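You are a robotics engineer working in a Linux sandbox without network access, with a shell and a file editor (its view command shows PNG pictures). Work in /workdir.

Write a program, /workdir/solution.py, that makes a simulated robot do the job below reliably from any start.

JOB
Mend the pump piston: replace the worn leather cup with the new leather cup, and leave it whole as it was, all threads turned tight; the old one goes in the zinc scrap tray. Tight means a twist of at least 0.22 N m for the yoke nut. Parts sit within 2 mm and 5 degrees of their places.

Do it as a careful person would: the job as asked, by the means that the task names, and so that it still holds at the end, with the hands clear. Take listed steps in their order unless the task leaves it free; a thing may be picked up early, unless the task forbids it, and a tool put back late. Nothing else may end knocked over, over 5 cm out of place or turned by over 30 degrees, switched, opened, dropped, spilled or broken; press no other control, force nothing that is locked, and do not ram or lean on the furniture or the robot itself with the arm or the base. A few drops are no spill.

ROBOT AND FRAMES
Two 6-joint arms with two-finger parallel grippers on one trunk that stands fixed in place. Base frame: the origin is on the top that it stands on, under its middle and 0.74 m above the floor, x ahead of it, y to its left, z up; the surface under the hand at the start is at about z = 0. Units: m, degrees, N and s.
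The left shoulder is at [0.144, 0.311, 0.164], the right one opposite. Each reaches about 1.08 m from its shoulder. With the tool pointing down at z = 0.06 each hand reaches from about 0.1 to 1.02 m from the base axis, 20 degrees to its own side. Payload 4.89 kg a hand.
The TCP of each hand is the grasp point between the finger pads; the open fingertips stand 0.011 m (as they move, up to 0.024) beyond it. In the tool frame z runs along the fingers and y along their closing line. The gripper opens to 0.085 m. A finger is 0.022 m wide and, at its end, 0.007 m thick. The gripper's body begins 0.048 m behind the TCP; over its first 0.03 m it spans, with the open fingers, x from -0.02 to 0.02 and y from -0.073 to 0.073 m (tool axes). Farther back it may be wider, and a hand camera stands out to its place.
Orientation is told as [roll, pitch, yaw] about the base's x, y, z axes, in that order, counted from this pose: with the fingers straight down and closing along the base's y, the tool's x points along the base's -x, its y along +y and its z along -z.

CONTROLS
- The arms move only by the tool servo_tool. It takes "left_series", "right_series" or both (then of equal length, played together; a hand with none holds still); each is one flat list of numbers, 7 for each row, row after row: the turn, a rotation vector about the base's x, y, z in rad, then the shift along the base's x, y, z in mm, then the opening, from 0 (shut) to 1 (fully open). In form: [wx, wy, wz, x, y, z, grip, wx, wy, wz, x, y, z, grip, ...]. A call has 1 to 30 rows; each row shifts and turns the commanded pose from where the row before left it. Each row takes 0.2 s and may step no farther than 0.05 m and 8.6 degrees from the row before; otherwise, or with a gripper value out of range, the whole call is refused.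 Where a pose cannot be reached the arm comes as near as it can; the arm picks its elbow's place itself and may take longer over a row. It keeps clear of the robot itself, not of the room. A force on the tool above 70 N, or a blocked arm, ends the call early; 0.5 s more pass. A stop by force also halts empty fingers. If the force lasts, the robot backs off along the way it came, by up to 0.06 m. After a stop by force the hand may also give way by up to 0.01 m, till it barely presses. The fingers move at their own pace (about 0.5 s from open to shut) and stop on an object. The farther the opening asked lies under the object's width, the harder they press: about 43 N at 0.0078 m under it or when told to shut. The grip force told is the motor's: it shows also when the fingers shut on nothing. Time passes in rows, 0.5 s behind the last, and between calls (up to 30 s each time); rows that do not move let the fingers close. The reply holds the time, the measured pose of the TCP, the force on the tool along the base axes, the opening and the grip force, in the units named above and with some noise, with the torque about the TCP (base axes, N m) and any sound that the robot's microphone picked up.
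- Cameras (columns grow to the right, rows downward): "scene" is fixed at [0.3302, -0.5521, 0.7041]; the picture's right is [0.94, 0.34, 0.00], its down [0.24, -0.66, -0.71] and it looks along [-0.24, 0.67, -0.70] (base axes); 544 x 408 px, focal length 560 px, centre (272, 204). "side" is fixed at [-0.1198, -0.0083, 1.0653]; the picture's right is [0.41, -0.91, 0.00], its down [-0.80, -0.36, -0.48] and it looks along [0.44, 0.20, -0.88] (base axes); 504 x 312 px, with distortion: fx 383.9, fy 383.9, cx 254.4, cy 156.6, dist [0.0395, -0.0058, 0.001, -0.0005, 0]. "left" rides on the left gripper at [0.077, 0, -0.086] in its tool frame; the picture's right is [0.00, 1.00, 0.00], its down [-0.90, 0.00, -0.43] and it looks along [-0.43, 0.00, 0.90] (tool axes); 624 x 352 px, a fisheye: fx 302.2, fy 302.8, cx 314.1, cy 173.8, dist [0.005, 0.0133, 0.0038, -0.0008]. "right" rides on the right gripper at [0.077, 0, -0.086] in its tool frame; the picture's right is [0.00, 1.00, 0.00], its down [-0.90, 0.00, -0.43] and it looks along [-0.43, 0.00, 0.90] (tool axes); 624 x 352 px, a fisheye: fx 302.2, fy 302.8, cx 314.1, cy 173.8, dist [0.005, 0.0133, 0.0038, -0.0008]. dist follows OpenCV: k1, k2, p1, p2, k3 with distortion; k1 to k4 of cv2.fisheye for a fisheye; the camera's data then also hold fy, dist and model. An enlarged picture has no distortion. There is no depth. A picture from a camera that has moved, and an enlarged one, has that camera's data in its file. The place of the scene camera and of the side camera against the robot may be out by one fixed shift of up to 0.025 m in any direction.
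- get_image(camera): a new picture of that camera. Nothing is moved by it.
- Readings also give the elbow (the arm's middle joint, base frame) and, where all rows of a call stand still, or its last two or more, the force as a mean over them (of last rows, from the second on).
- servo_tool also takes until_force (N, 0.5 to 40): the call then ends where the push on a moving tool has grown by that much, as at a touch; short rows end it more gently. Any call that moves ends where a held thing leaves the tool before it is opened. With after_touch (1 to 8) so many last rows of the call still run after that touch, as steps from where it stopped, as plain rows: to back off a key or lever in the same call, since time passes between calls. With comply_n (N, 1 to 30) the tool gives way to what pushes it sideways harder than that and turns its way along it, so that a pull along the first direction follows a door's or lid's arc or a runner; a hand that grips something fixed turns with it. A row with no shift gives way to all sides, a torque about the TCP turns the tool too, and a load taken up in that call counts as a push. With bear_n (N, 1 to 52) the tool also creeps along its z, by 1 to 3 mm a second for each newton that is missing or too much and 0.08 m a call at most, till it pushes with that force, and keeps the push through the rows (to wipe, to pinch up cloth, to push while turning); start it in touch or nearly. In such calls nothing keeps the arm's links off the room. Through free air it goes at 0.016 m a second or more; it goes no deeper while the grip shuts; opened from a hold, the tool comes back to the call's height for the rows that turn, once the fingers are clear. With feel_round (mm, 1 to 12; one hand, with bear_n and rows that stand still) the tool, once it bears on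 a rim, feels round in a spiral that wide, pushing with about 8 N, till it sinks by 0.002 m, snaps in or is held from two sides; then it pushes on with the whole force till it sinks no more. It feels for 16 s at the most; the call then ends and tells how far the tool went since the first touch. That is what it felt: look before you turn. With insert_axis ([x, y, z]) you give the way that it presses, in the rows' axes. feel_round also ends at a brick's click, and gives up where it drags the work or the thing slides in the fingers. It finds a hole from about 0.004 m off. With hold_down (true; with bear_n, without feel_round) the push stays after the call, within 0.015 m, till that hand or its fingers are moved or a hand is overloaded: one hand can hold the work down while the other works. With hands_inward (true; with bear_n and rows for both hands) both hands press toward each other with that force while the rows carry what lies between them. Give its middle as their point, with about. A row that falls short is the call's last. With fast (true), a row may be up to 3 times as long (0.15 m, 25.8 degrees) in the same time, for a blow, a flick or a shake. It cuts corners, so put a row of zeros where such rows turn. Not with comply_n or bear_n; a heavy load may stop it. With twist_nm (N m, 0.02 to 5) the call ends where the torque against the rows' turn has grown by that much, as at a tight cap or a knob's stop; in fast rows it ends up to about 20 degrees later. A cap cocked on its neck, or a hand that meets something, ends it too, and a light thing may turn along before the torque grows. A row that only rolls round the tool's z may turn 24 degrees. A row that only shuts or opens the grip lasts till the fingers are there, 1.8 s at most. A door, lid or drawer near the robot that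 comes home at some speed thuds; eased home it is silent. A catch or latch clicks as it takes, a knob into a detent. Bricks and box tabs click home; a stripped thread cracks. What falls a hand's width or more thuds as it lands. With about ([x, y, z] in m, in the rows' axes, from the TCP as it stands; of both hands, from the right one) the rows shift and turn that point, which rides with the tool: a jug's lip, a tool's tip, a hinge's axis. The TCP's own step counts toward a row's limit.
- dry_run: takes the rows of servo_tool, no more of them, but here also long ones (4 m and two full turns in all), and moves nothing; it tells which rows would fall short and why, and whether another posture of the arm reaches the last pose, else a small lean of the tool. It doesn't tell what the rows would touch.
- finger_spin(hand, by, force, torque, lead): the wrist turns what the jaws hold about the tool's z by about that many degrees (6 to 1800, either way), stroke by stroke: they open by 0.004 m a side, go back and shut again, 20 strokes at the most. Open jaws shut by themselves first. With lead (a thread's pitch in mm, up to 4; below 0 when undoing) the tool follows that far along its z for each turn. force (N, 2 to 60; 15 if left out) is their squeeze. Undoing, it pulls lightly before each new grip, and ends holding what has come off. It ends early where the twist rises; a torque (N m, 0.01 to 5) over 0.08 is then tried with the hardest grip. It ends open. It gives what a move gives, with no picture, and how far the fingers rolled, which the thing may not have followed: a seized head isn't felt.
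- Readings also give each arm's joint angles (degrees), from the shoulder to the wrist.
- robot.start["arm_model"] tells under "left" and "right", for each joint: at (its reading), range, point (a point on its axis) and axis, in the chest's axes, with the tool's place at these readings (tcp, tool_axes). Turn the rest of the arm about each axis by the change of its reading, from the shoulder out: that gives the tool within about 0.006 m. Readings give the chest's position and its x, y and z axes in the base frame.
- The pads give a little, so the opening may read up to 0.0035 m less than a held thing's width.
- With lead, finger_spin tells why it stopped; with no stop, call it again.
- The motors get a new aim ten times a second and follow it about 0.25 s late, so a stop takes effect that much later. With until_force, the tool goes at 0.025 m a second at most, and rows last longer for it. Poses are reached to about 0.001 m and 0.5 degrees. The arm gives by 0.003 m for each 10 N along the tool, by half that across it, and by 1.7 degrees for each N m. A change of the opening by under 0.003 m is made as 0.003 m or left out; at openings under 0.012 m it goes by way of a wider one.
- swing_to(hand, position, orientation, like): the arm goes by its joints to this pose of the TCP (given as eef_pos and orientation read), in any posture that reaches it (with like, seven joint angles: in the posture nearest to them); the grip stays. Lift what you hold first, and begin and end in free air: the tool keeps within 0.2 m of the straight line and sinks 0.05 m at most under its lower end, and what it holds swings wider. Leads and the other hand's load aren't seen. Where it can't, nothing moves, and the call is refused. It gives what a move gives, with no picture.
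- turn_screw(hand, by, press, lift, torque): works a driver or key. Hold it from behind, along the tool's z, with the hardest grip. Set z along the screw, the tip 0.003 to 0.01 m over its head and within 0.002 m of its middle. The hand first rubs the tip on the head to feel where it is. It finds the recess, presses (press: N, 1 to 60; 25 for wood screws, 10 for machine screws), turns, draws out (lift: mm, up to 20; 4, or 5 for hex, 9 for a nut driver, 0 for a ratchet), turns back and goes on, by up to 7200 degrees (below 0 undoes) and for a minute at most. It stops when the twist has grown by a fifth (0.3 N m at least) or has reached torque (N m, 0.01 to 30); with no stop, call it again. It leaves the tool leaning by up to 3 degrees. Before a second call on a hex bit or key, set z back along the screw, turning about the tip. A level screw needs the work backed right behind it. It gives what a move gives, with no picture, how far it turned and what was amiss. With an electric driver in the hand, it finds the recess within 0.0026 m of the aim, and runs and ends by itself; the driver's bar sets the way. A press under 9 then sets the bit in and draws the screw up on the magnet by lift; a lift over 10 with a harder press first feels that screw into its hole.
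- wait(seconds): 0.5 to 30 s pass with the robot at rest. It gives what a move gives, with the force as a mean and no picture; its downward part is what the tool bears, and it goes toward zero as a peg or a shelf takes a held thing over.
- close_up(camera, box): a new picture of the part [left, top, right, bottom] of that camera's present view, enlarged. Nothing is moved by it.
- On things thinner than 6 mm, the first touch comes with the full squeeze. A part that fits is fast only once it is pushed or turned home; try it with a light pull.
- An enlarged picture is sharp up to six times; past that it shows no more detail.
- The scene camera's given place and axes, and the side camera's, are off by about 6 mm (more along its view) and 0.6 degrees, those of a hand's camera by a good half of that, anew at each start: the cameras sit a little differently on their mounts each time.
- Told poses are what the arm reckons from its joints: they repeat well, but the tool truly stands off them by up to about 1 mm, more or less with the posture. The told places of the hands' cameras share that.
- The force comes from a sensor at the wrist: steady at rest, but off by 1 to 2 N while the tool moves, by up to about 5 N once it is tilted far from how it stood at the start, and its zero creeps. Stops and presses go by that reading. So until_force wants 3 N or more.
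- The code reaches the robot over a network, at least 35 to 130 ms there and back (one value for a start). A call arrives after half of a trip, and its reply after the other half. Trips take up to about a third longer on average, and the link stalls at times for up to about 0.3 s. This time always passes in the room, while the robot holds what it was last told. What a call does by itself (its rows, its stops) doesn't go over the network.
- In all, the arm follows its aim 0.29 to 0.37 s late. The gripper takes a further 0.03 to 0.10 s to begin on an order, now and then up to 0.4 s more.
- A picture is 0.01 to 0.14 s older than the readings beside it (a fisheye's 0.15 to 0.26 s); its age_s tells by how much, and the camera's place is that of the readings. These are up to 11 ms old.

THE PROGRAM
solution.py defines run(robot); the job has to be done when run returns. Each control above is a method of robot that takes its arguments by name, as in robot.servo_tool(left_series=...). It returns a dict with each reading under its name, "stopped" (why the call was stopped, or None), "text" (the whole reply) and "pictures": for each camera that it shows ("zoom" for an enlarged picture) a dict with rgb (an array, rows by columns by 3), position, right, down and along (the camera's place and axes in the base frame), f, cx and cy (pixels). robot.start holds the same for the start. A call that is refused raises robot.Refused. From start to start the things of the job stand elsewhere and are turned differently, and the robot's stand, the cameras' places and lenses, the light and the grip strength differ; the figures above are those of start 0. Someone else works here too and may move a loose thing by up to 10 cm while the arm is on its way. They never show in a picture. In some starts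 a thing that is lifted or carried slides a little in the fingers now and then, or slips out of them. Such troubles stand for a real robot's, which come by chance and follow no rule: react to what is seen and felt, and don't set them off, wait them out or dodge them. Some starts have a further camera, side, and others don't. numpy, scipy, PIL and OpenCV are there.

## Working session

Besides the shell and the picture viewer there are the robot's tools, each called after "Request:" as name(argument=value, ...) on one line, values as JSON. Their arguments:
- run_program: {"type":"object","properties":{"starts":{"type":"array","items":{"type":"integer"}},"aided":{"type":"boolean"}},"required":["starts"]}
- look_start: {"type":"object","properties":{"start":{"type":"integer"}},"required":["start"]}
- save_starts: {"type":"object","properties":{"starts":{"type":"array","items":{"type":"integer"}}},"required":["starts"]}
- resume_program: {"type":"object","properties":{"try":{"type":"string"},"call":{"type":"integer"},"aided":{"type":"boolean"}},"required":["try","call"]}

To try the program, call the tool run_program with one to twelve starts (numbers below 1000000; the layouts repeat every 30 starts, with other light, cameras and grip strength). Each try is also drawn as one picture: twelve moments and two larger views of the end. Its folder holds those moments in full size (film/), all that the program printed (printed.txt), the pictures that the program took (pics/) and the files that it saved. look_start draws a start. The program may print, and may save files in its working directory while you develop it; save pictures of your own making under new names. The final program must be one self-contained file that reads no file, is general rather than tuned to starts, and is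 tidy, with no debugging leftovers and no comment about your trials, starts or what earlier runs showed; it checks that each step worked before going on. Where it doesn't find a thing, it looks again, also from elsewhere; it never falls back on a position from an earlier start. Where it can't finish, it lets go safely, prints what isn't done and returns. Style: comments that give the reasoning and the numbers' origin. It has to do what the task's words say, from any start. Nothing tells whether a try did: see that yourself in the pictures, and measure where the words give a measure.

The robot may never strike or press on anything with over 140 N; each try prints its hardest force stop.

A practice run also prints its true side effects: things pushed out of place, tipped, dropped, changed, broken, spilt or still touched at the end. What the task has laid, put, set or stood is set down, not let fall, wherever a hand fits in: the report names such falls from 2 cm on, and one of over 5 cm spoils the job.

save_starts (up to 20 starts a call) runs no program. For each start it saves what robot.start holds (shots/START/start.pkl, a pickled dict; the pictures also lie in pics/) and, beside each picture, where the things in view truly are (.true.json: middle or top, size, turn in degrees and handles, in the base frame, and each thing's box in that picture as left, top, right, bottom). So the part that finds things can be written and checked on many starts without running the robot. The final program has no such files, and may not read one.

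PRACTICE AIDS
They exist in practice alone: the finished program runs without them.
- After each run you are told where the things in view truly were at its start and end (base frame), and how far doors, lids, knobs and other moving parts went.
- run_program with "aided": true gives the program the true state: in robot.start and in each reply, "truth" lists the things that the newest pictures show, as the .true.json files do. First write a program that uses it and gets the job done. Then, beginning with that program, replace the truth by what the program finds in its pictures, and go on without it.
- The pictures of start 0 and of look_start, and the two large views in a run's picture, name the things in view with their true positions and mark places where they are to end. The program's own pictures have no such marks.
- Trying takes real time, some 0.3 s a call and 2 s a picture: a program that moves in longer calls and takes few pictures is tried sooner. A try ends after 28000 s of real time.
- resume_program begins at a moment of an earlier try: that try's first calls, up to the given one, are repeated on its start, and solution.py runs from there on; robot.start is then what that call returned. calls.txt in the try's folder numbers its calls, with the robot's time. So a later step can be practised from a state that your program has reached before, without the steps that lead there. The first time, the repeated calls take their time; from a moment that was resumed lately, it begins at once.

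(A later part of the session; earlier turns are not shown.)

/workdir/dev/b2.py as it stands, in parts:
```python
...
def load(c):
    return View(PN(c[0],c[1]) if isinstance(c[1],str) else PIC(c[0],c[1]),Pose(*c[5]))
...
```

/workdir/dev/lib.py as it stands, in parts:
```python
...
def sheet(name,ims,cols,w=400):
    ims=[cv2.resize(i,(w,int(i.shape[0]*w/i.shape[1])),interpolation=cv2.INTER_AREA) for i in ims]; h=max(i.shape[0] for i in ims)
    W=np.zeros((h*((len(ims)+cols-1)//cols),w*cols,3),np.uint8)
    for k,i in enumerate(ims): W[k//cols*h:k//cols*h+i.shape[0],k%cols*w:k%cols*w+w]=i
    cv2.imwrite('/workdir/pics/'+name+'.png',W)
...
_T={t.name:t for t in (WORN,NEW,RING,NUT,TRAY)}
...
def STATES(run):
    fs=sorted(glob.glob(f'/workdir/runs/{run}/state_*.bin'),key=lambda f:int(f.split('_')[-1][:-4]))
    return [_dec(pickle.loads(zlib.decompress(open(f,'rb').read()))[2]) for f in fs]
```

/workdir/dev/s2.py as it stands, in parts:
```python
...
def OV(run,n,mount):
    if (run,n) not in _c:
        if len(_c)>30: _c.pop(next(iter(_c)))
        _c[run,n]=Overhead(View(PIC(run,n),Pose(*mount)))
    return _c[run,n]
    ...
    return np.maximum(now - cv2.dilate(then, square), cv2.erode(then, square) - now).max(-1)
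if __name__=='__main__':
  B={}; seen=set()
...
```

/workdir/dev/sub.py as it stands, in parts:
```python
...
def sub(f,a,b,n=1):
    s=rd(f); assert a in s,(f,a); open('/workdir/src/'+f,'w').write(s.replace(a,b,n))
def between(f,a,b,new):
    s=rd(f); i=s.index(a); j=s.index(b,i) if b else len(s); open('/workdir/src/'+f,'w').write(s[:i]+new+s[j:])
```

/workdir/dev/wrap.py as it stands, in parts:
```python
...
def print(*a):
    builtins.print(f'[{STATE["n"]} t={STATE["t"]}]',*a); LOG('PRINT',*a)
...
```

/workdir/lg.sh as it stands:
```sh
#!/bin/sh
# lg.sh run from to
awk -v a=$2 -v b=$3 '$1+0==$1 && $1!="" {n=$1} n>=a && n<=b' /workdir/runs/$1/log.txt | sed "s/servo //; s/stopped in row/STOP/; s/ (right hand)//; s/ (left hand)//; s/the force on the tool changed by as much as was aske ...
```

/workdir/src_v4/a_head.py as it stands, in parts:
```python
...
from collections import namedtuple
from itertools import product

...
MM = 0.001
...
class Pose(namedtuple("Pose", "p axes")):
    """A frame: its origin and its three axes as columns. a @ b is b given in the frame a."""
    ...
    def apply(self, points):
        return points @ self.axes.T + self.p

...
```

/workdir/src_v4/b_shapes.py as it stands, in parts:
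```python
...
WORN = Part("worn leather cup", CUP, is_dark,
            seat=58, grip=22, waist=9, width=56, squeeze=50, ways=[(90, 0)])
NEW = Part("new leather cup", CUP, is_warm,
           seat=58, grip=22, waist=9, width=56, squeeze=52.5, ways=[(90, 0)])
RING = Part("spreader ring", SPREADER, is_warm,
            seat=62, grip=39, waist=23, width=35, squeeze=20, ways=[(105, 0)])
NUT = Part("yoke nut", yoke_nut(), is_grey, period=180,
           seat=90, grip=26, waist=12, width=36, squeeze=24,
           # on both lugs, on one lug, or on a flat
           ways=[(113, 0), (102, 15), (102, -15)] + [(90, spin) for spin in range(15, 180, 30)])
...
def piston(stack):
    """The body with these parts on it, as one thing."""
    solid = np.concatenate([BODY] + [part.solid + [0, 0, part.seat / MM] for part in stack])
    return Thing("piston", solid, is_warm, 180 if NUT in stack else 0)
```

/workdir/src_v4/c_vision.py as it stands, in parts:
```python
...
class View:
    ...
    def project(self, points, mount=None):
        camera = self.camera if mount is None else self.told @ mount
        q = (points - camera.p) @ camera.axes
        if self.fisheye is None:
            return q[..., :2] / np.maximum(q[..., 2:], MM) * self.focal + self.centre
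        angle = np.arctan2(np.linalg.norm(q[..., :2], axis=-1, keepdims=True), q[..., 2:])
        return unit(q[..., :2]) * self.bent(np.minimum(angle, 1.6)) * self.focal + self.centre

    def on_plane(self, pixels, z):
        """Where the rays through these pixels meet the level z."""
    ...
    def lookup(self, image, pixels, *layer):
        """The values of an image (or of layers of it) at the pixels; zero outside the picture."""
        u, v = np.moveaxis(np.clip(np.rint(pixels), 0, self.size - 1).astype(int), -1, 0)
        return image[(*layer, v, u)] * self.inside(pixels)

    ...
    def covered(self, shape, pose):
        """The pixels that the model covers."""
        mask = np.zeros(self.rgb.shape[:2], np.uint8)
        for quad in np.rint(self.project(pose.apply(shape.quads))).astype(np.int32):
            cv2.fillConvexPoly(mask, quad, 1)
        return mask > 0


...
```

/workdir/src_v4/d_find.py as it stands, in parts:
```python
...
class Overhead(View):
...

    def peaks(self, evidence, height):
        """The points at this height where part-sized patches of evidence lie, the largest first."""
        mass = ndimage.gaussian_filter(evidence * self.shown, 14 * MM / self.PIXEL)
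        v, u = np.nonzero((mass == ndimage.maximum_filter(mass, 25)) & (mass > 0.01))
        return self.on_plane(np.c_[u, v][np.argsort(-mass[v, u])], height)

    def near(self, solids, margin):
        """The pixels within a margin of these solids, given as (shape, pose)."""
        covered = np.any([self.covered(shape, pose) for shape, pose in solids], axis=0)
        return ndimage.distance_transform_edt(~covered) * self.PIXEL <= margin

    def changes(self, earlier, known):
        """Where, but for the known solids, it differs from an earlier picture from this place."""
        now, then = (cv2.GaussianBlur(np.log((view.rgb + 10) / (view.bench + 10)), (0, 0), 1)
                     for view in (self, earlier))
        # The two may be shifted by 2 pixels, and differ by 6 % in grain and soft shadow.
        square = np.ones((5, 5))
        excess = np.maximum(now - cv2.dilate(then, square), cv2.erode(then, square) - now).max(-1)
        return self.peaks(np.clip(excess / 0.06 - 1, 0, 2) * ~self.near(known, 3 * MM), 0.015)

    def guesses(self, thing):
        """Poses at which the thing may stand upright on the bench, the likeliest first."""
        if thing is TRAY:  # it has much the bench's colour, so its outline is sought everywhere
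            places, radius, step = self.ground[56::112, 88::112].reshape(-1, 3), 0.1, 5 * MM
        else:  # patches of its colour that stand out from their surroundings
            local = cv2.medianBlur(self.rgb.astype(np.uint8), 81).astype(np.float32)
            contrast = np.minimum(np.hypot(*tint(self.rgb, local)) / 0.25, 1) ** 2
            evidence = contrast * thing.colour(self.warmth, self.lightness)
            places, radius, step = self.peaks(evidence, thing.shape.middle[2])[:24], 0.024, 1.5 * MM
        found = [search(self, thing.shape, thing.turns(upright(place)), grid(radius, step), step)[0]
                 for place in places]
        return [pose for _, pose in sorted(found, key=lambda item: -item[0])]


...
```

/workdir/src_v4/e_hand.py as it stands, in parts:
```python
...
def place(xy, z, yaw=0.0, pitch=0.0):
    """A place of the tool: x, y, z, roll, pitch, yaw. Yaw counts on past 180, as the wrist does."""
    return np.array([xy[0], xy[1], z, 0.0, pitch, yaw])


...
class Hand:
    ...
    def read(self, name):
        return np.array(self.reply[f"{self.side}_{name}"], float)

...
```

```bash
cd /workdir && python - <<'EOF'
exec(open('dev/sub.py').read())
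between('d_find.py','    def peaks(self','    def near(self','''    def peaks(self, evidence, height, least):
        """The points at this height where part-sized patches of evidence lie, the largest first."""
        evidence = (evidence * self.shown).astype(np.float32)
        while True:
            _, mass, _, pixel = cv2.minMaxLoc(cv2.GaussianBlur(evidence, (0, 0), 0.014 / self.PIXEL))
            if mass < least:
                return
            yield self.on_plane(np.array(pixel), height)
            cv2.circle(evidence, pixel, round(NEW.radius / self.PIXEL), 0, cv2.FILLED)

''')
between('d_find.py','    def changes(self','    def guesses(self','''    def change(self, earlier):
        """How clearly (0 to 1) each pixel differs from an earlier picture from this place."""
        now, then = (cv2.GaussianBlur(np.log((view.rgb + 10) / (view.bench + 10)), (0, 0), 1)
                     for view in (self, earlier))
        # The two may be shifted by 2 pixels, and differ by 4 % in grain and soft shadow.
        square = np.ones((5, 5))
        excess = np.maximum(now - cv2.dilate(then, square), cv2.erode(then, square) - now).max(-1)
        return np.clip(excess / 0.04 - 1, 0, 1)

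''')
sub('d_find.py','''            places, radius, step = self.peaks(evidence, thing.shape.middle[2])[:24], 0.024, 1.5 * MM
''','''            places = islice(self.peaks(evidence, thing.shape.middle[2], 0.01), 24)
            radius, step = 0.024, 1.5 * MM
''')
sub('a_head.py','import product','import islice, product')
EOF
cat > dev/s3.py <<'EOF'
exec(open('/workdir/dev/s2.py').read().split("if __name__")[0])
B={}; seen=set()
for c in C:
    key=(c['run'],c['part'],c['k'],tuple(c['truth'][c['part']][0]))
    if key in seen: continue
    seen.add(key)
    if c['run'] not in B: B[c['run']]=STATES(c['run'])[1]
    bare=B[c['run']]['bare']
    o=OV(c['run'],c['n'],c['mount']); e=OV(c['run'],c['e'],c['mount']); part=_T[c['part']]
    ch=o.change(e)*bare*~o.near([(piston([WORN,RING,NUT]).shape,Pose(*c['axis']))],3*MM)
    out=[]
    for p in islice(o.peaks(ch,0.015,0.15),12):
        m=cv2.GaussianBlur((ch*o.shown).astype(np.float32),(0,0),11.2); px=o.project(p)
        d={k:np.linalg.norm(o.project(v[0])-px)*1.25 for k,v in c['truth'].items()}; k=min(d,key=d.get)
        out.append(('*' if k==c['part'] and d[k]<30 else '')+(k[:3]+f'{d[k]:.0f}' if d[k]<30 else f'({p[0]*1000:.0f},{p[1]*1000:.0f})')+f':{o.lookup(m,px):.2f}')
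    print(c['run'],c['k'],c['n'],c['part'][:4],(c['truth'][c['part']][0]*1000).round().astype(int).tolist(),*out)
EOF
python dev/s3.py | cut -c1-200
```

```text
024_start17 0 39 yoke [311, -36, 20] scr3:1.00 (282,154):0.99 *yok7:0.91 (178,-209):0.81 (229,-268):0.78 (227,-210):0.75 (176,-266):0.74 (248,161):0.75 (316,158):0.71 *yok28:0.67 (288,121):0.64 (286,1
024_start17 0 54 worn [200, -251, 13] scr3:1.00 (282,154):0.99 (176,-209):0.81 (228,-268):0.80 (227,-210):0.77 (172,-262):0.75 (514,-4):0.54 (248,160):0.73 (590,211):0.45 (314,163):0.71 (506,77):0.38 
024_start43 0 45 worn [301, -199, 13] scr10:1.00 (319,187):0.99 (268,-163):0.86 (333,-215):0.82 (328,-158):0.76 (353,184):0.74 (290,171):0.74 *wor25:0.74 (303,218):0.71 (326,152):0.65 (45,321):0.27 (4
025_start12 0 38 yoke [279, 147, 15] scr5:1.00 (75,125):0.99 *yok9:0.95 (176,-212):0.84 (228,-276):0.84 (233,-212):0.83 (177,-267):0.79 (250,146):0.75 (110,123):0.72 (57,152):0.73 (51,103):0.70 (317,1
025_start12 0 57 worn [200, -250, 13] scr7:1.00 (75,125):0.99 (182,-211):0.84 (227,-280):0.84 (233,-212):0.80 (175,-264):0.78 (109,122):0.72 (57,152):0.72 (92,-530):0.42 (51,102):0.69 (423,-411):0.40 
025_start18 0 45 worn [200, -298, 13] scr6:1.00 (97,44):0.99 (241,-309):0.80 (178,-261):0.81 (637,-383):0.65 (231,-258):0.77 (176,-313):0.76 (74,19):0.76 (130,50):0.74 (69,63):0.68 (637,-430):0.37 (49
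025_start30 0 45 worn [201, -101, 13] (89,114):0.99 scr5:0.98 (124,112):0.75 (55,105):0.74 (183,-72):0.70 (230,-120):0.71 (78,144):0.67 *wor28:0.66 (231,-77):0.63 (586,339):0.30 (92,82):0.64 (146,-83)
025_start36 0 45 worn [300, -251, 13] scr5:1.00 (207,164):0.99 (275,-209):0.83 *wor28:0.82 (327,-211):0.78 (175,163):0.73 (240,158):0.72 (338,-255):0.70 (267,-255):0.72 (212,197):0.65 (206,132):0.64 (
025_start44 0 49 worn [300, -102, 13] scr2:1.00 (151,223):0.99 (510,-176):0.78 (269,-66):0.83 (558,-193):0.73 (332,-115):0.79 (185,220):0.75 (119,214):0.73 (270,-114):0.70 (316,-63):0.72 (465,-164):0.
025_start49 0 46 worn [251, -299, 13] scr7:1.00 (316,121):0.99 (225,-257):0.79 (282,-261):0.79 *wor27:0.79 (350,117):0.75 (286,106):0.73 (218,-300):0.69 (297,149):0.69 (287,-302):0.65 (325,89):0.60 (2
025_start7 0 45 worn [200, -151, 13] scr5:1.00 (199,338):0.99 (525,-187):0.80 (218,-107):0.79 (235,-167):0.77 *wor29:0.75 (166,326):0.75 (198,372):0.73 (176,-113):0.67 (212,306):0.72 (465,-150):0.41 (
025_start8 0 45 worn [200, -301, 13] scr4:1.00 (250,78):0.99 (176,-261):0.85 (234,-262):0.85 (233,-320):0.84 (173,-315):0.82 (285,76):0.73 (224,57):0.71 (200,-353):0.47 (237,107):0.66 (495,-531):0.30 
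027_start62 0 45 worn [199, -149, 13] scr4:1.00 (290,10):0.99 (176,-112):0.77 (233,-161):0.76 (325,6):0.77 (255,5):0.76 (223,-110):0.71 (167,-156):0.71 (285,43):0.70 (501,-204):0.38 (290,-24):0.67 (34
027_start64 0 45 worn [300, -151, 13] scr5:1.00 (239,275):0.99 (274,-113):0.87 (337,-160):0.82 (270,-165):0.80 (322,-108):0.77 (228,306):0.72 (215,252):0.71 (269,263):0.72 (305,-183):0.69 (612,-298):0
033_start13 0 21 yoke [360, 50, 15] *yok14:0.81 *yok23:0.67 (479,277):0.25 (410,-132):0.19 (267,-423):0.17 (585,494):0.17 (338,14):0.44 (519,275):0.18
033_start13 0 32 spre [354, 8, 14] *spr5:0.96 yok17:0.87 (353,37):0.60 (629,-394):0.30 (339,-23):0.57 yok19:0.55 (248,70):0.45 yok27:0.53 (384,-3):0.56 (268,-389):0.17 (242,-174):0.16
033_start13 0 40 worn [302, 42, 86] spr4:0.97 yok14:0.87 (187,28):0.55 (212,-25):0.62 spr28:0.60 (487,-180):0.27 (612,-412):0.24 yok20:0.50 (244,72):0.45 (428,80):0.19 (280,18):0.18 (353,-184):0.17
033_start13 1 48 worn [302, 42, 86] spr8:0.97 yok21:0.91 (386,-297):0.86 (343,-279):0.74 (426,-305):0.59 (189,22):0.56 (213,-30):0.63 (158,-34):0.63 (244,68):0.57 yok14:0.59 (317,28):0.28 (460,280):0.
033_start13 2 56 worn [302, 42, 86] spr4:0.97 yok16:0.87 (480,537):0.00 (518,526):0.43 (452,-305):0.36 (561,-258):0.32 (189,30):0.47 (212,-22):0.62 yok18:0.54 (579,-313):0.27 (261,78):0.31 (496,453):0
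033_start16 0 20 yoke [196, 88, 15] *yok13:0.97 (544,-210):0.65 (242,76):0.68 *yok27:0.67 (577,-442):0.37 (585,-206):0.45 (491,-189):0.36 *yok27:0.60 (355,-154):0.17 (608,-425):0.22
033_start16 0 27 spre [166, 259, 14] *spr8:0.98 yok13:0.97 (240,75):0.67 yok25:0.65 (189,235):0.65 *spr28:0.65 (142,227):0.63 yok26:0.61 (589,-250):0.29 *spr28:0.54
033_start16 0 31 worn [294, 105, 86] spr9:0.98 yok13:0.97 (242,76):0.66 yok25:0.66 spr25:0.66 (192,236):0.62 (141,230):0.63 yok26:0.59 (287,141):0.23 (355,-126):0.16
033_start16 1 39 worn [294, 105, 86] spr10:0.98 yok14:0.97 (364,-294):0.75 spr29:0.72 (241,75):0.68 (178,65):0.67 (190,232):0.66 (407,-309):0.44 yok23:0.59 (138,230):0.63 (328,-291):0.46 (455,-322):0.
033_start16 0 53 new  [224, 265, 9] scr9:1.00 spr6:0.98 yok12:0.97 *new19:0.76 (279,-108):0.82 (336,-161):0.77 (200,278):0.70 (240,74):0.69 wor25:0.72 (328,-113):0.69 (144,227):0.68 (146,279):0.66
033_start16 0 70 yoke [194, 161, 20] scr8:1.00 (227,249):0.99 *yok13:0.93 (281,-106):0.82 (336,-158):0.76 (213,281):0.71 wor28:0.70 (532,325):0.44 (259,253):0.71 (517,-198):0.41 (327,-113):0.68 (205,2
033_start16 0 81 worn [300, -149, 13] scr8:1.00 (227,249):0.99 (281,-106):0.82 (334,-159):0.77 (533,321):0.48 *wor29:0.69 (215,281):0.71 (541,-205):0.40 (326,-112):0.67 (204,227):0.69 (258,256):0.68 (
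033_start37 0 20 yoke [373, 46, 18] (524,-182):0.89 *yok16:0.88 (482,-167):0.67 *yok26:0.70 (637,-343):0.25 (486,-416):0.22 (569,-200):0.26 (637,-220):0.21 (630,500):0.21 (184,162):0.18 (177,319):0.17
033_start37 0 27 spre [180, 392, 20] new10:1.00 (204,335):0.97 *spr14:0.97 yok17:0.88 (521,-180):0.88 (252,413):0.78 new27:0.77 yok23:0.69 (481,-167):0.58 (217,375):0.79 *spr28:0.74 (637,501):0.00
033_start37 1 35 spre [180, 392, 20] new10:1.00 (204,328):0.96 *spr15:0.96 yok20:0.90 (371,-285):0.84 (433,-310):0.68 (248,394):0.80 (179,428):0.80 new27:0.76 (205,370):0.83 (170,325):0.58 (335,-278):
033_start37 2 43 spre [180, 392, 20] new9:1.00 (203,335):0.97 *spr10:0.94 yok12:0.91 (254,411):0.75 new27:0.74 (215,375):0.78 (416,339):0.40 (169,328):0.62 (379,17):0.64 (215,308):0.63 (145,369):0.57
033_start37 3 51 spre [180, 392, 20] new10:1.00 (206,334):0.97 *spr8:0.96 yok15:0.89 (254,401):0.79 new29:0.77 yok23:0.72 (214,374):0.84 *spr29:0.73 (173,328):0.61 (252,437):0.67 (216,306):0.63
033_start37 4 59 spre [180, 392, 20] new10:1.00 (201,334):0.97 *spr17:0.95 yok19:0.90 (249,405):0.77 new27:0.75 (213,372):0.81 (499,-290):0.47 (168,317):0.63 *spr29:0.75 (347,70):0.63 (144,363):0.59
033_start37 0 229 worn [141, 50, 9] new10:1.00 *wor2:0.98 (204,335):0.98 spr13:0.97 yok15:0.89 (522,-178):0.84 new27:0.76 (252,407):0.75 (481,-166):0.59 (145,87):0.69 (216,374):0.80 (172,30):0.64
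033_start37 0 238 new  [220, 428, 9] *new10:1.00 scr3:0.99 (202,335):0.98 spr14:0.97 (522,-180):0.92 yok18:0.89 (478,-165):0.70 (177,-114):0.74 *new27:0.77 (236,-158):0.76 (252,405):0.76 yok24:0.69
033_start37 0 250 new  [220, 429, 9] *new9:0.99 scr5:0.99 (204,339):0.98 spr3:0.98 yok16:0.89 (180,-115):0.74 (252,407):0.76 yok25:0.68 (148,355):0.72 (234,-164):0.73 *new26:0.74 (212,378):0.82
033_start37 0 254 new  [250, 423, 9] *new9:1.00 (202,338):0.98 scr8:0.98 spr6:0.97 yok16:0.90 (521,-180):0.87 (217,396):0.75 (179,-119):0.73 (480,-165):0.62 (271,381):0.76 *new27:0.75 wor24:0.73
033_start37 0 260 spre [167, 383, 21] scr4:0.99 (204,339):0.98 *spr8:0.96 yok18:0.90 yok25:0.70 (182,-115):0.73 (230,-167):0.73 (198,306):0.69 wor29:0.69 (147,351):0.66 (228,-119):0.67 *spr26:0.64
033_start47 0 20 yoke [314, -88, 20] *yok5:0.95 (351,-92):0.61 *yok27:0.60 (297,-66):0.60 (252,-283):0.16 (475,-531):0.16
033_start47 0 27 spre [109, -139, 14] *spr6:0.97 yok4:0.93 (147,-146):0.65 *spr25:0.65 (483,-531):0.30 (349,-92):0.57 (105,-108):0.60 yok28:0.59 (218,-51):0.20 (506,-160):0.19 (489,-438):0.17 yok28:0.
033_start47 0 31 worn [8, 43, -712] spr6:0.97 yok4:0.94 (145,-147):0.67 (213,-50):0.36 spr26:0.66 (349,-91):0.60 (496,-432):0.28 yok28:0.61 (104,-109):0.61 (567,-170):0.21 (508,-164):0.21 (499,-503):0
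033_start47 0 41 worn [32, -121, -731] spr6:0.97 yok4:0.94 (147,-146):0.66 spr26:0.65 (349,-94):0.60 (103,-108):0.61 yok29:0.59 (493,-531):0.23 (193,-77):0.22 (490,-432):0.22 yok29:0.53 (568,-171):0.1
033_start47 1 49 worn [32, -121, -731] spr7:0.98 yok7:0.93 (144,-159):0.68 (350,-93):0.62 (209,-26):0.35 spr25:0.65 (285,-101):0.57 (91,-162):0.59 yok26:0.53 (-88,-513):0.22 (313,-536):0.20 (136,-119)
033_start47 2 114 worn [32, -121, -731] spr7:0.98 yok7:0.87 (147,-143):0.68 spr25:0.65 (106,-107):0.62 (146,-274):0.25 (192,-73):0.24 (250,-254):0.17 (31,29):0.16
033_start47 3 180 worn [32, -121, -731] (430,532):0.97 yok8:0.95 (444,435):0.94 (426,261):0.91 (501,471):0.87 (404,393):0.87 (443,485):0.94 (467,289):0.78 (447,220):0.75 (499,532):0.69 (401,346):0.70 
033_start47 4 188 worn [32, -121, -731] (420,496):0.99 spr3:0.98 (404,432):0.96 yok5:0.92 (448,451):0.91 (395,375):0.85 (390,285):0.76 (493,468):0.73 (495,532):0.70 (441,532):0.89 (396,532):0.81 (443,
033_start60 0 20 yoke [101, 299, 15] *yok12:0.99 (504,-177):0.98 (453,-150):0.94 (533,-209):0.80 (148,284):0.73 (414,-140):0.67 *yok25:0.71 (620,-531):0.45 (637,336):0.40 (90,262):0.68 (589,309):0.38 
033_start60 0 27 spre [275, 280, 21] yok12:0.98 *spr15:0.98 (508,-182):0.96 (462,-156):0.89 (594,144):0.65 (331,306):0.57 (535,-206):0.73 (637,100):0.53 (147,283):0.69 (423,-144):0.59 (73,286):0.66 (3
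033_start60 0 34 worn [-105, 146, 9] yok12:0.98 spr16:0.98 (596,143):0.65 (331,306):0.57 (147,282):0.70 (637,98):0.52 (313,124):0.46 (80,277):0.71 (307,259):0.69 spr20:0.71 yok26:0.68 (367,174):0.41
033_start60 1 42 worn [-105, 146, 9] spr20:0.99 yok17:0.98 *wor14:0.91 (331,309):0.60 (514,-491):0.57 spr17:0.74 (150,279):0.66 (304,250):0.73 yok20:0.69 (79,269):0.67 (208,132):0.41 (-88,103):0.62
033_start60 0 67 new  [88, 116, 9] scr6:0.99 *new29:0.73 *new24:0.63 (238,-117):0.75 (182,-72):0.74 wor29:0.69 (231,-73):0.66 (486,-352):0.33 (637,-319):0.23 (195,88):0.18 (602,430):0.17 (150,-91):0.2
033_start64 0 20 yoke [358, 67, 17] *yok12:0.88 *yok26:0.65 (525,534):0.39 (319,53):0.53 *yok29:0.58 (590,437):0.23 (520,-383):0.23 (508,482):0.22 (250,-164):0.22 (276,144):0.22 (485,306):0.19 (597,-5
033_start64 0 31 spre [244, 345, 21] new18:1.00 (239,272):0.99 yok16:0.92 *spr18:0.94 (519,-166):0.84 new23:0.84 (638,-377):0.63 (474,-168):0.65 (459,317):0.58 (270,317):0.76 (423,268):0.53 yok26:0.67
033_start64 1 39 spre [244, 345, 21] new18:1.00 (241,270):0.99 yok17:0.94 *spr24:0.93 new23:0.85 (501,-536):0.67 (309,352):0.80 *spr26:0.78 (272,315):0.74 (212,252):0.71 (247,82):0.60 (265,247):0.71
033_start64 2 47 spre [244, 345, 21] new20:1.00 (241,275):0.99 yok19:0.92 *spr18:0.93 new23:0.87 (386,-65):0.69 yok20:0.72 (261,400):0.77 (280,326):0.75 (346,-49):0.56 (209,281):0.71 *spr27:0.73
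033_start64 3 55 spre [244, 345, 21] new19:1.00 (242,271):0.99 yok23:0.92 *spr18:0.92 new25:0.86 (282,322):0.78 new29:0.77 *spr23:0.74 (273,266):0.71 (214,287):0.70 (225,243):0.65 (313,346):0.69
033_start64 4 63 spre [244, 345, 21] new17:1.00 (236,272):0.99 yok12:0.93 *spr22:0.94 new23:0.84 (309,354):0.76 (268,317):0.74 *spr28:0.73 (173,90):0.70 (212,251):0.69 (266,261):0.68 (238,89):0.64
033_start64 0 115 worn [300, 99, 67] new20:1.00 (232,78):0.99 (239,274):0.99 spr20:0.92 yok11:0.86 new21:0.85 (309,352):0.77 (252,49):0.76 (236,114):0.75 (270,315):0.73 spr26:0.75 (268,257):0.70
033_start64 0 128 new  [282, 380, 9] scr6:1.00 *new20:1.00 (239,272):0.99 yok13:0.93 spr20:0.93 (275,-109):0.85 *new21:0.87 wor11:0.83 (326,-109):0.79 (264,-155):0.73 (308,350):0.77 (341,-153):0.76
033_start64 0 166 worn [298, -149, 60] scr7:1.00 (238,275):0.99 (474,-291):0.84 (269,-111):0.83 (504,-331):0.66 (331,-159):0.80 (319,-106):0.73 *wor19:0.75 (526,-171):0.46 (217,248):0.70 (232,306):0.7
```

```bash
cd /workdir && cat > dev/s4.py <<'EOF'
exec(open('/workdir/dev/s2.py').read().split("if __name__")[0])
ims=[]
for run,n in (('033_start64',31),('033_start13',21),('033_start37',43)):
    c=[c for c in C if c['run']==run and c['n']==n][0]
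    bare=STATES(run)[1]['bare']
    o=OV(run,n,c['mount']); e=OV(run,c['e'],c['mount'])
    x=excess(o,e)
    ims.append(np.rot90(o.rgb.astype(np.uint8)[:,:,::-1]).copy())
    im=np.dstack([(~bare)*120,np.clip(x/0.3,0,1)*255,np.clip(x/0.3,0,1)*255]).astype(np.uint8); ims.append(np.rot90(im).copy())
sheet('m1',ims,2,700)
EOF
python dev/s4.py
```

```text
(no output)
```

View /workdir/pics/m1.png

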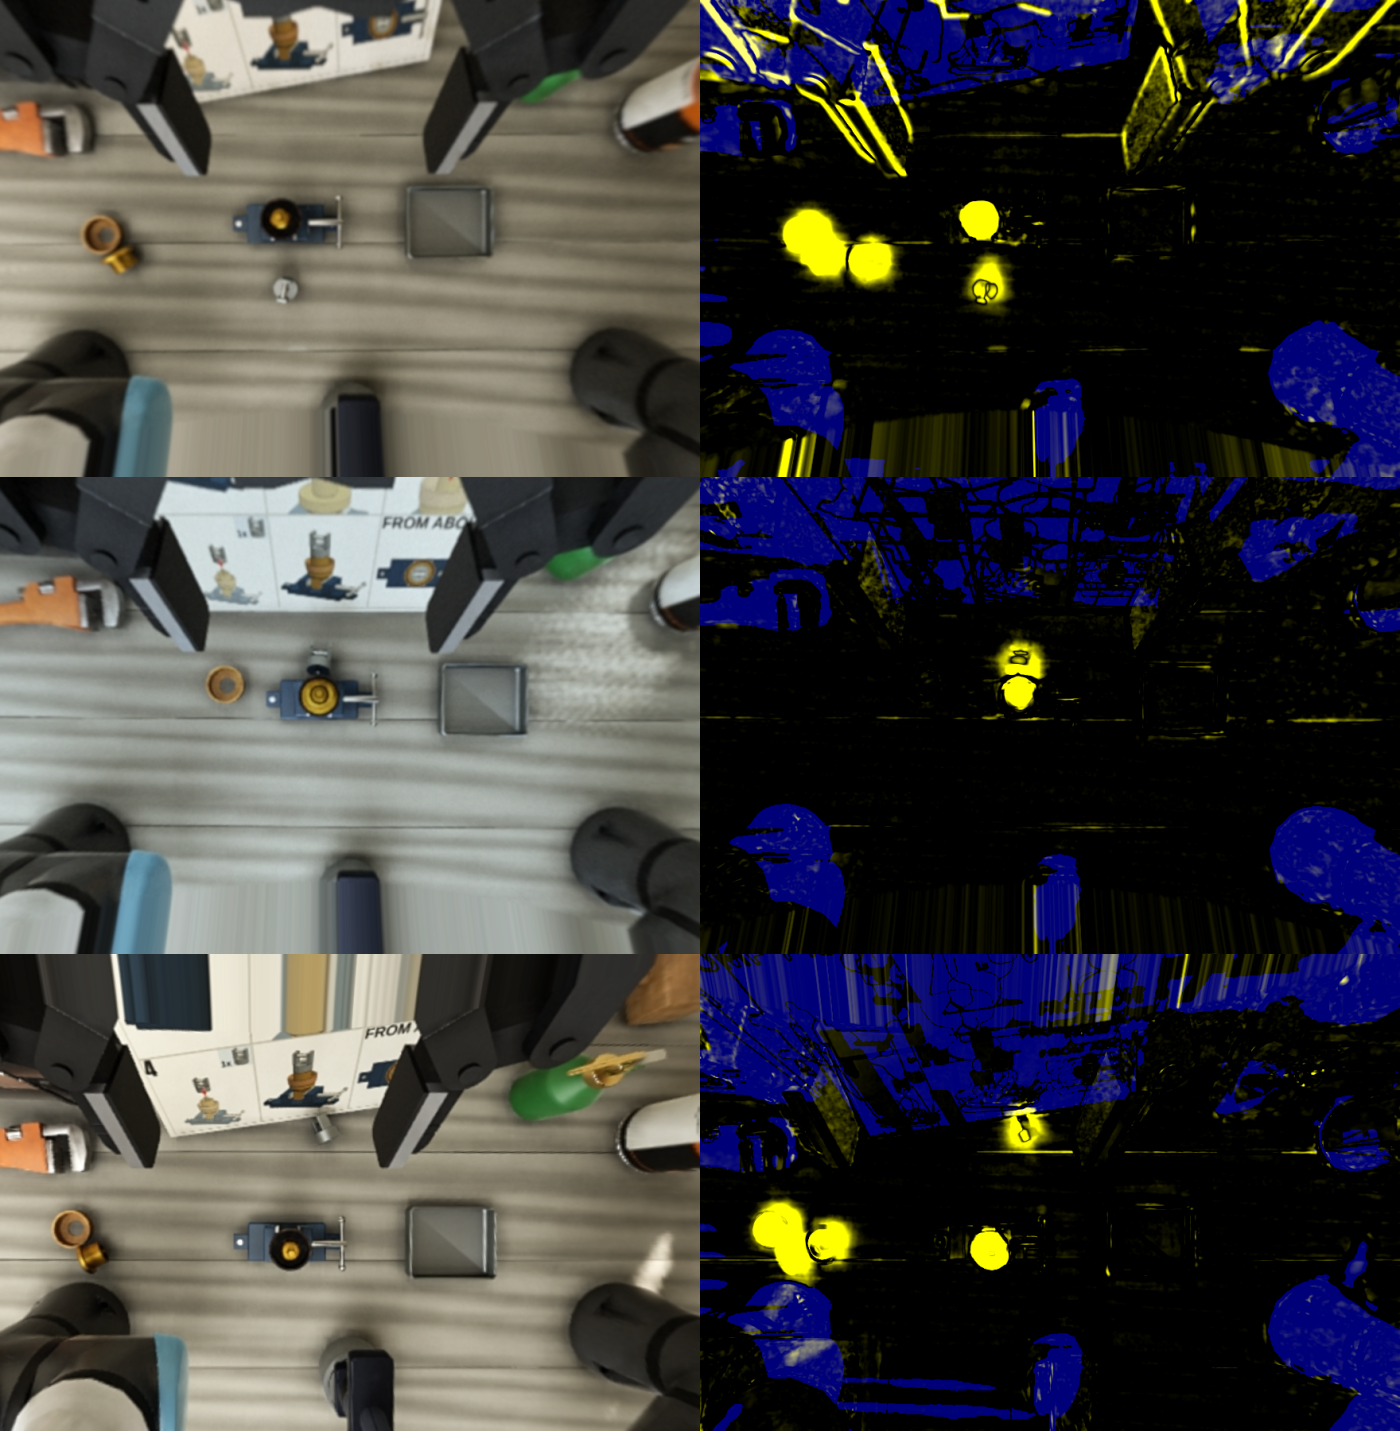

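```bash
cd /workdir && python - <<'EOF'
exec(open('dev/sub.py').read())
between('d_find.py','    def change(self','    def guesses(self','''    def change(self, earlier):
        """How clearly (0 to 1) each pixel differs from an earlier picture from this place."""
        now, then = (cv2.GaussianBlur(np.log(view.rgb / view.bench + 0.25), (0, 0), 1)
                     for view in (self, earlier))
        # The two may be shifted by 2 pixels, and differ by 5 % in grain and soft shadow.
        square = np.ones((5, 5))
        excess = np.maximum(now - cv2.dilate(then, square), cv2.erode(then, square) - now).max(-1)
        return np.clip((excess - 0.05) / 0.1, 0, 1)

''')
EOF
cat > dev/s3.py <<'EOF'
exec(open('/workdir/dev/s2.py').read().split("if __name__")[0])
B={}; seen=set()
for c in C:
    key=(c['run'],c['part'],c['k'],tuple(c['truth'][c['part']][0]))
    if key in seen or not c['fits']: continue
    seen.add(key)
    if c['run'] not in B: B[c['run']]=STATES(c['run'])[1]
    bare=B[c['run']]['bare']
    o=OV(c['run'],c['n'],c['mount']); e=OV(c['run'],c['e'],c['mount']); part=_T[c['part']]
    ch=o.change(e)*bare*~o.near([(piston([WORN,RING,NUT]).shape,Pose(*c['axis']))],3*MM)
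    out=[]; ev=(ch*o.shown).astype(np.float32)
    for p in islice(o.peaks(ch,0.015,0.15),12):
        m=cv2.GaussianBlur(ev,(0,0),11.2); px=o.project(p)
        d={k:np.linalg.norm(o.project(v[0])-px)*1.25 for k,v in c['truth'].items() if k!='scrap'}; k=min(d,key=d.get)
        out.append(('*' if k==c['part'] and d[k]<30 else '')+(k[:3]+f'{d[k]:.0f}' if d[k]<30 else f'({p[0]*100:.0f},{p[1]*100:.0f})')+f':{m.max()*100:.0f}')
        cv2.circle(ev,tuple(np.rint(px).astype(int).tolist()),23,0,-1)
    sh=[]
    for n,s,p,prop,col in c['fits']:
        p=Pose(*p); err=np.linalg.norm(p.apply(part.shape.middle)-c['truth'][c['part']][0])
        if s>0.52 and col is not False: sh.append(('T' if err<0.01 else 'F')+f'{(ch>0)[o.covered(part.shape,p)].mean()*100:.0f}')
    print(c['run'][9:],c['k'],c['n'],c['part'][:4],*out,'|',*sh)
EOF
python dev/s3.py 2>/dev/null| cut -c1-160
```

```text
17 0 39 yoke wor7:99 (28,15):98 *yok10:78 (19,-21):54 (23,-26):45 wor28:42 (25,16):40 (31,16):35 *yok24:34 (23,-22):32 (29,12):23 (29,19):18 | T91
12 0 38 yoke wor9:100 (8,13):98 *yok12:84 (18,-21):65 (23,-27):60 (23,-21):58 wor28:53 *yok26:37 (11,12):35 (5,11):35 (6,15):32 *yok24:24 | T95
13 0 21 yoke *yok16:69 *yok21:42 | T74
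13 0 40 worn spr6:93 yok17:73 (21,-2):17 spr24:17 | F16
13 1 48 worn spr9:94 yok22:79 (36,-28):37 (41,-30):30 (21,-3):20 yok12:19 spr28:17 (32,-28):16 | F7
13 2 56 worn spr4:92 yok19:70 (28,0):18 yok12:17 (21,-2):17 (42,-29):17 | F18 F27
16 0 20 yoke *yok15:91 *yok17:30 (24,8):24 (57,-44):23 | T97
16 0 31 worn spr7:96 yok15:91 yok18:30 spr25:23 (24,8):22 (19,24):22 (14,23):21 *wor29:21 | F21 F0
16 1 39 worn spr8:96 yok15:92 spr29:37 yok27:28 (19,23):26 (24,8):25 *wor28:21 (14,23):20 yok20:17 | F0 T14
16 0 53 new  wor9:99 spr6:97 yok14:92 *new17:56 (28,-11):51 (25,24):50 (34,-15):47 wor24:36 yok17:27 (14,23):27 (32,-11):26 (24,7):26 | T63
37 0 20 yoke *yok16:77 *yok22:36 (54,-18):23 (48,-41):15 | T80
37 0 27 spre new12:99 (20,34):95 *spr13:92 yok17:78 (25,42):53 new26:47 (21,38):38 yok21:37 *spr28:30 (20,31):25 (53,-18):17 (17,35):17 | F31
37 1 35 spre new12:99 (20,33):93 *spr14:91 yok20:82 (25,40):57 new27:53 (21,37):47 (18,43):45 (17,35):24 (18,31):21 (37,-28):18 (34,5):17 | F57
37 2 43 spre new10:99 (20,34):94 *spr9:90 yok14:81 new24:46 (25,41):43 (21,38):38 yok26:32 (17,33):21 (14,37):21 (18,42):20 (23,32):18 | F44 F68
37 3 51 spre new11:99 (21,33):95 *spr7:92 yok16:81 (25,41):55 new26:51 (21,37):44 yok20:43 *spr28:32 (17,35):29 (19,31):23 (23,33):17 |
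37 4 59 spre new12:99 (20,33):95 *spr15:90 yok21:81 new24:51 (25,40):48 (21,37):39 *spr29:35 (50,-29):32 (17,32):29 yok22:27 (63,-28):23 | F0
37 0 238 new  *new11:99 wor8:95 (20,34):95 spr12:92 yok17:79 (25,42):51 *new26:46 wor28:43 (22,38):38 (24,-15):36 yok21:35 (20,-12):33 | T100
37 0 260 spre (20,34):96 wor9:94 *spr8:93 yok17:82 wor25:42 yok21:39 (20,-12):31 (20,31):31 *spr26:30 (24,-16):29 (15,35):26 (21,37):23 | T100
47 0 20 yoke *yok5:88 (35,-9):17 | T99
47 0 31 worn spr6:95 yok4:86 (15,-14):25 spr25:25 (21,-5):16 | F29 F4
47 0 41 worn spr6:95 yok4:85 (14,-14):26 spr24:25 (19,-8):17 | F11
47 1 49 worn spr7:95 yok9:83 (21,-2):30 (14,-15):27 spr23:23 yok22:19 (31,-54):16 | F42 F26 F29
47 2 114 worn spr6:95 yok7:78 (15,-14):27 spr25:24 (15,-27):19 (19,-7):18 (11,-11):16 | F14 F25
47 3 180 worn (43,53):96 (44,44):94 (43,26):87 yok10:87 (44,48):85 (50,47):83 (41,40):79 (47,29):71 (40,35):66 (45,22):65 (50,53):62 (40,29):57 |
47 4 188 worn (43,49):98 spr3:95 (43,43):94 (40,39):83 yok6:82 (49,47):70 (41,53):68 (39,29):66 (40,44):64 (39,34):59 (50,53):57 (45,53):44 |
60 0 20 yoke *yok12:95 (52,-19):68 (48,-16):59 (43,-14):36 (8,28):35 (14,28):32 (64,34):31 *yok24:31 (54,-22):25 (62,-53):25 (52,-16):24 (64,-23):23 | T99
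60 0 27 spre *spr14:96 yok13:94 (52,-19):55 (60,14):52 (33,30):47 (64,10):46 (47,-17):42 yok30:35 (32,13):35 *spr19:33 (41,43):32 (31,26):31 | T100
60 0 34 worn spr15:96 yok12:95 (60,14):53 (33,30):48 (63,10):44 spr18:35 (32,12):35 (31,26):35 yok30:33 (41,43):33 (37,18):31 (43,18):30 |
64 0 20 yoke *yok15:77 *yok25:37 *yok24:20 (52,53):19 | T85 T85
64 0 31 spre new17:100 (24,27):97 *spr17:85 yok18:82 new22:61 (46,31):48 (54,-17):46 (42,27):44 (27,32):43 (25,39):39 (64,-51):38 (61,-29):35 | F0
64 1 39 spre new19:100 (24,27):98 yok19:86 *spr24:83 new21:67 (30,35):55 *spr24:48 (26,25):39 (27,32):36 (21,25):34 yok16:26 (25,8):23 |
64 2 47 spre new17:100 (24,28):98 *spr14:84 yok22:81 new23:64 new30:43 (28,33):42 yok17:38 (26,26):33 (21,29):32 *spr25:27 (37,-6):23 | F93 F5
64 3 55 spre new20:100 (24,27):98 yok22:85 *spr20:81 new25:68 new27:51 *spr22:45 (29,33):43 (27,26):34 (21,29):31 (23,25):26 yok16:16 |
64 4 63 spre new17:100 (24,27):98 *spr20:85 yok15:81 new22:63 (31,35):46 *spr26:37 (27,32):37 yok26:33 (25,25):33 (21,26):28 (22,30):18 | F0
64 0 115 worn new18:100 (23,8):99 (24,27):98 spr17:83 yok2:65 new21:62 (31,35):47 (25,5):44 (24,11):41 spr27:39 (27,32):38 (27,26):33 | F100 F100
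64 0 128 new  *new19:100 wor29:100 (24,27):98 yok17:83 spr20:82 *new20:66 (28,-11):61 (34,-15):57 (27,-16):47 (31,35):47 spr26:42 (32,-11):38 | T100
64 0 166 worn *wor30:99 (24,27):98 (48,-29):65 (28,-11):53 (33,-16):48 (51,-33):47 (27,-16):39 (23,31):34 (32,-11):33 (22,25):32 (27,27):30 (47,-26):28 | F100
```

```bash
cd /workdir && grep -n "DROP\|PRINT\|#### STEP\|calibrate axis" runs/033_start60/log.txt | cut -c1-150 | head -24; ls runs/033_start60/*.bin;  ./lg.sh 033_start60 548 700 170 | cut -c1-170 | awk '/ dry /{k=$0; sub(/^[0-9]+ /,"",k); gsub(/[0-9.]+/,"#",k); c[k]++; next} {for(k in c) print "   x" c[k], k; delete c; print}' | head -50
```

```text
1:#### STEP get_ready after call 0
43:    calibrate axis [200.1, 150.2, 0.0] [0.0, 0.0, 0.4] mount [-0.2, -1.4, 7.8] [-0.0, 0.0, -0.1]
67:#### STEP take_off after call 42
136:!!!! DROP yoke nut [-0.02  -0.002] -2
142:PRINT Setback: the yoke nut has left the fingers.
166:#### STEP take_off after call 121
179:!!!! DROP spreader ring [0.029 0.045] -7
185:PRINT Setback: the spreader ring has left the fingers.
208:#### STEP g after call 144
226:!!!! DROP worn leather cup [-0.037  0.004] 5
232:PRINT Setback: the worn leather cup has left the fingers.
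371:    calibrate axis [199.7, 150.2, 0.0] [0.0, 0.0, -0.7] mount [1.9, 0.3, -4.7] [-0.1, -0.3, -0.2]
440:#### STEP g after call 303
460:!!!! DROP new leather cup [ 0.006 -0.006] 15
466:PRINT Setback: the new leather cup has left the fingers.
514:#### STEP g after call 344
581:#### STEP g after call 379
763:PRINT Setback: no arm reaches the place.
948:PRINT Setback: no arm reaches the place.
1133:PRINT Setback: no arm reaches the place.
1318:PRINT Setback: no arm reaches the place.
1503:PRINT Setback: no arm reaches the place.
1688:PRINT Setback: no arm reaches the place.
1873:PRINT Setback: no arm reaches the place.
runs/033_start60/state_0.bin
runs/033_start60/state_121.bin
runs/033_start60/state_144.bin
runs/033_start60/state_303.bin
runs/033_start60/state_344.bin
runs/033_start60/state_379.bin
runs/033_start60/state_42.bin
   x1 dry left left hand would fall short: row #,#,#,#,#,#,#,# (row #: the arm would meet the robot's body; short by # m and # degrees; anothe
    choose None
PRINT Setback: no arm reaches the place.
## back_off
549 l t=658.7 1 [0.0,0.0,0.2] g47 u25 -> [200.5,150.0,164.2] [0.2,0.1,-0.2] F [-0.5,0.7,0.3] T -0.02 47.5 0.2
## screw_on
## track_down yoke nut
## fetch yoke nut
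## pick_up yoke nut 
550 r t=662.4 12 [170.1,340.7,-0.2] g85  -> [500.0,-292.3,580.0] [-0.4,0.0,0.2] F [-0.9,-0.1,-0.6] T -0.01 85.1 0.1
551 l t=666.9 19 [299.9,143.0,415.2] g47  -> [500.4,292.6,579.4] [0.2,0.1,-0.2] F [-1.0,0.6,-0.6] T -0.03 47.5 0.1
   x1 dry right every row is in reach
553 r t=673.2 27 [-299.9,443.0,-415.0] g85  -> [201.2,151.4,165.3] [0.0,-0.1,0.1] F [-0.8,-0.3,-0.5] T 0.0 85.1 0.0
   x1 dry right right hand would fall short: row #,#,#,#,#,#,#,#,#,#,#,#,#,#,#,#,# (row #: the arm would meet the other arm; short by # 
   x1 dry right right hand would fall short: row #,#,#,#,#,#,#,#,#,#,#,#,#,# (row #: the arm would meet the other arm; short by # m and # de
   x2 dry right right hand would fall short: row #,#,#,#,#,#,#,#,#,#,#,# (row #: the arm would meet the other arm; short by # m and # degrees; n
   x5 dry right right hand would fall short: row #,#,#,#,#,#,#,#,#,#,#,#,#,#,# (row #: the arm would meet the other arm; short by # m and #
   x6 dry right right hand would fall short: row #,#,#,#,#,#,#,#,#,# (row #: the arm would meet the other arm; short by # m and # degrees; no clear 
   x1 dry right right hand would fall short: row #,#,#,#,#,#,#,#,#,#,#,#,#,# (row #: the arm would meet the other arm; short by # m and # 
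   x1 dry right right hand would fall short: row #,#,#,#,#,#,#,#,#,#,#,#,# (row #: the arm would meet the other arm; short by # m and # degree
   x2 dry right right hand would fall short: row #,#,#,#,#,#,#,#,#,#,#,#,#,#,#,# (row #: the arm would meet the other arm; short by # m a
    choose None
573 l t=678.1 10 [-267.2,-93.6,0.1] g47  -> [232.7,199.3,579.7] [0.0,0.0,-25.1] F [-0.3,0.6,0.6] T -0.04 47.5 0.0
   x1 dry right right hand would fall short: row #,#,#,#,#,#,#,#,#,# (row #: the arm would meet the other arm; short by # m and # degrees; 
   x1 dry right right hand would fall short: row #,#,#,#,#,#,#,#,#,# (row #: the arm would meet the other arm; short by # m and # degrees; no
   x1 dry right right hand would fall short: row #,#,#,#,#,#,#,#,# (row #: the arm would meet the other arm; short by # m and # degrees; no c
   x1 dry right right hand would fall short: row #,#,#,#,#,# (row #: the arm would meet the other arm; short by # m and # degrees; no clear posture reac
   x1 dry right right hand would fall short: row #,#,#,#,#,#,#,#,# (row #: the arm would meet the other arm; short by # m and # degrees; no clear po
   x1 dry right right hand would fall short: row #,#,#,#,# (row #: the arm would meet the other arm; short by # m and # degrees; no clear posture reaches
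   x2 dry right right hand would fall short: row #,#,#,#,#,#,#,#,# (row #: the arm would meet the other arm; short by # m and # degrees; no clear p
   x3 dry right right hand would fall short: row #,#,#,#,#,#,# (row #: the arm would meet the other arm; short by # m and # degrees; no clear pos
   x1 dry right right hand would fall short: row #,#,#,#,# (row #: the arm would meet the other arm; short by # m and # degrees; another posture of the ar
   x1 dry right right hand would fall short: row #,#,#,#,#,#,#,#,#,#,# (row #: the arm would meet the other arm; short by # m and # degrees; no
   x1 dry right right hand would fall short: row #,#,#,#,#,#,# (row #: the arm would meet the other arm; short by # m and # degrees; no clear postur
   x1 dry right right hand would fall short: row #,#,#,#,#,# (row #: the arm would meet the other arm; short by # m and # degrees; no clear posture r
   x1 dry right right hand would fall short: row #,#,#,#,#,#,# (row #: the arm would meet the other arm; short by # m and # degrees; no clear posture r
   x3 dry right right hand would fall short: row #,#,#,#,#,#,#,# (row #: the arm would meet the other arm; short by # m and # degrees; no clear postur
    choose None
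593 l t=682.3 7 [172.2,-80.3,0.1] g47  -> [405.9,118.5,578.8] [-0.1,0.2,-25.1] F [-0.9,0.6,0.4] T -0.01 47.5 0.0
   x2 dry right right hand would fall short: row #,#,#,#,#,#,# (row #: the arm would meet the other arm; short by # m and # degrees; no clear posture re
   x2 dry right right hand would fall short: row #,#,#,#,# (row #: the arm would meet the other arm; short by # m and # degrees; no clear posture reac
   x1 dry right right hand would fall short: row #,#,#,#,#,#,# (row #: the arm would meet the other arm; short by # m and # degrees; another posture of 
   x2 dry right right hand would fall short: row #,#,#,#,#,#,#,#,#,#,# (row #: the arm would meet the other arm; short by # m and # degrees; 
   x1 dry right right hand would fall short: row #,#,#,#,#,# (row #: the arm would meet the other arm; short by # m and # degrees; no clear posture reac
   x1 dry right right hand would fall short: row #,#,# (row #: the arm would meet the other arm; short by # m and # degrees; no clear posture reaches the 
   x3 dry right right hand would fall short: row #,#,#,#,#,#,#,#,# (row #: the arm would meet the other arm; short by # m and # degrees; no clear pos
   x1 dry right right hand would fall short: row #,#,#,#,#,#,#,#,#,# (row #: the arm would meet the other arm; short by # m and # degrees; no c
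   x1 dry right right hand would fall short: row #,#,#,#,#,# (row #: the arm would meet the other arm; short by # m and # degrees; no clear posture 
   x1 dry right right hand would fall short: row #,#,#,#,#,#,#,#,#,# (row #: the arm would meet the other arm; short by # m and # degrees; no clea
   x1 dry right right hand would fall short: row #,#,#,#,#,#,#,#,#,#,#,# (row #: the arm would meet the other arm; short by # m and # degr
```

```bash
cd /workdir && ls runs/033_start60 runs/033_start60/film | head -40; python -c "
import pickle,glob
d=pickle.load(open(glob.glob('shots/0/start.pkl')[0],'rb'))
import json
print(json.dumps(d['arm_model']['left']))"
```

```text
runs/033_start60:
calls.txt
film
film.png
log.txt
pics
printed.txt
solution.py
state_0.bin
state_121.bin
state_144.bin
state_303.bin
state_344.bin
state_379.bin
state_42.bin

runs/033_start60/film:
00_0s.png
01_63s.png
02_116s.png
03_163s.png
04_238s.png
05_381s.png
06_526s.png
07_806s.png
08_940s.png
09_1103s.png
10_1367s.png
11_1592s.png
{"at": [-37.7, -12.46, 0.01, 101.42, 89.03, 89.92, -37.72], "range": [[-170.0, 170.0], [-95.0, 112.0], [0.0, 0.0], [2.0, 164.0], [-66.0, 273.0], [-170.0, 170.0], [-175.0, 175.0]], "point": [[0.06, 0.42, 0.0], [0.1444, 0.3108, 0.0], [0.1444, 0.3108, 0.0], [-0.0083, 0.3584, 0.415], [0.3018, 0.5981, 0.4222], [0.3795, 0.4976, 0.4222], [0.4588, 0.5587, 0.3223]], "axis": [[0.0, 0.0, -1.0], [-0.6115, 0.7912, 0.0], [0.0, 0.0, 0.0], [-0.6115, 0.7912, 0.0], [0.6115, -0.7912, 0.0], [0.7912, 0.6115, 0.0012], [-0.0018, 0.0004, 1.0]], "slides": [false, false, false, false, false, false, false], "tcp": [0.4591, 0.5586, 0.1802], "tool_axes": [[-1.0, 0.0004, -0.0018], [0.0004, 1.0, -0.0004], [0.0018, -0.0004, -1.0]]}
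```

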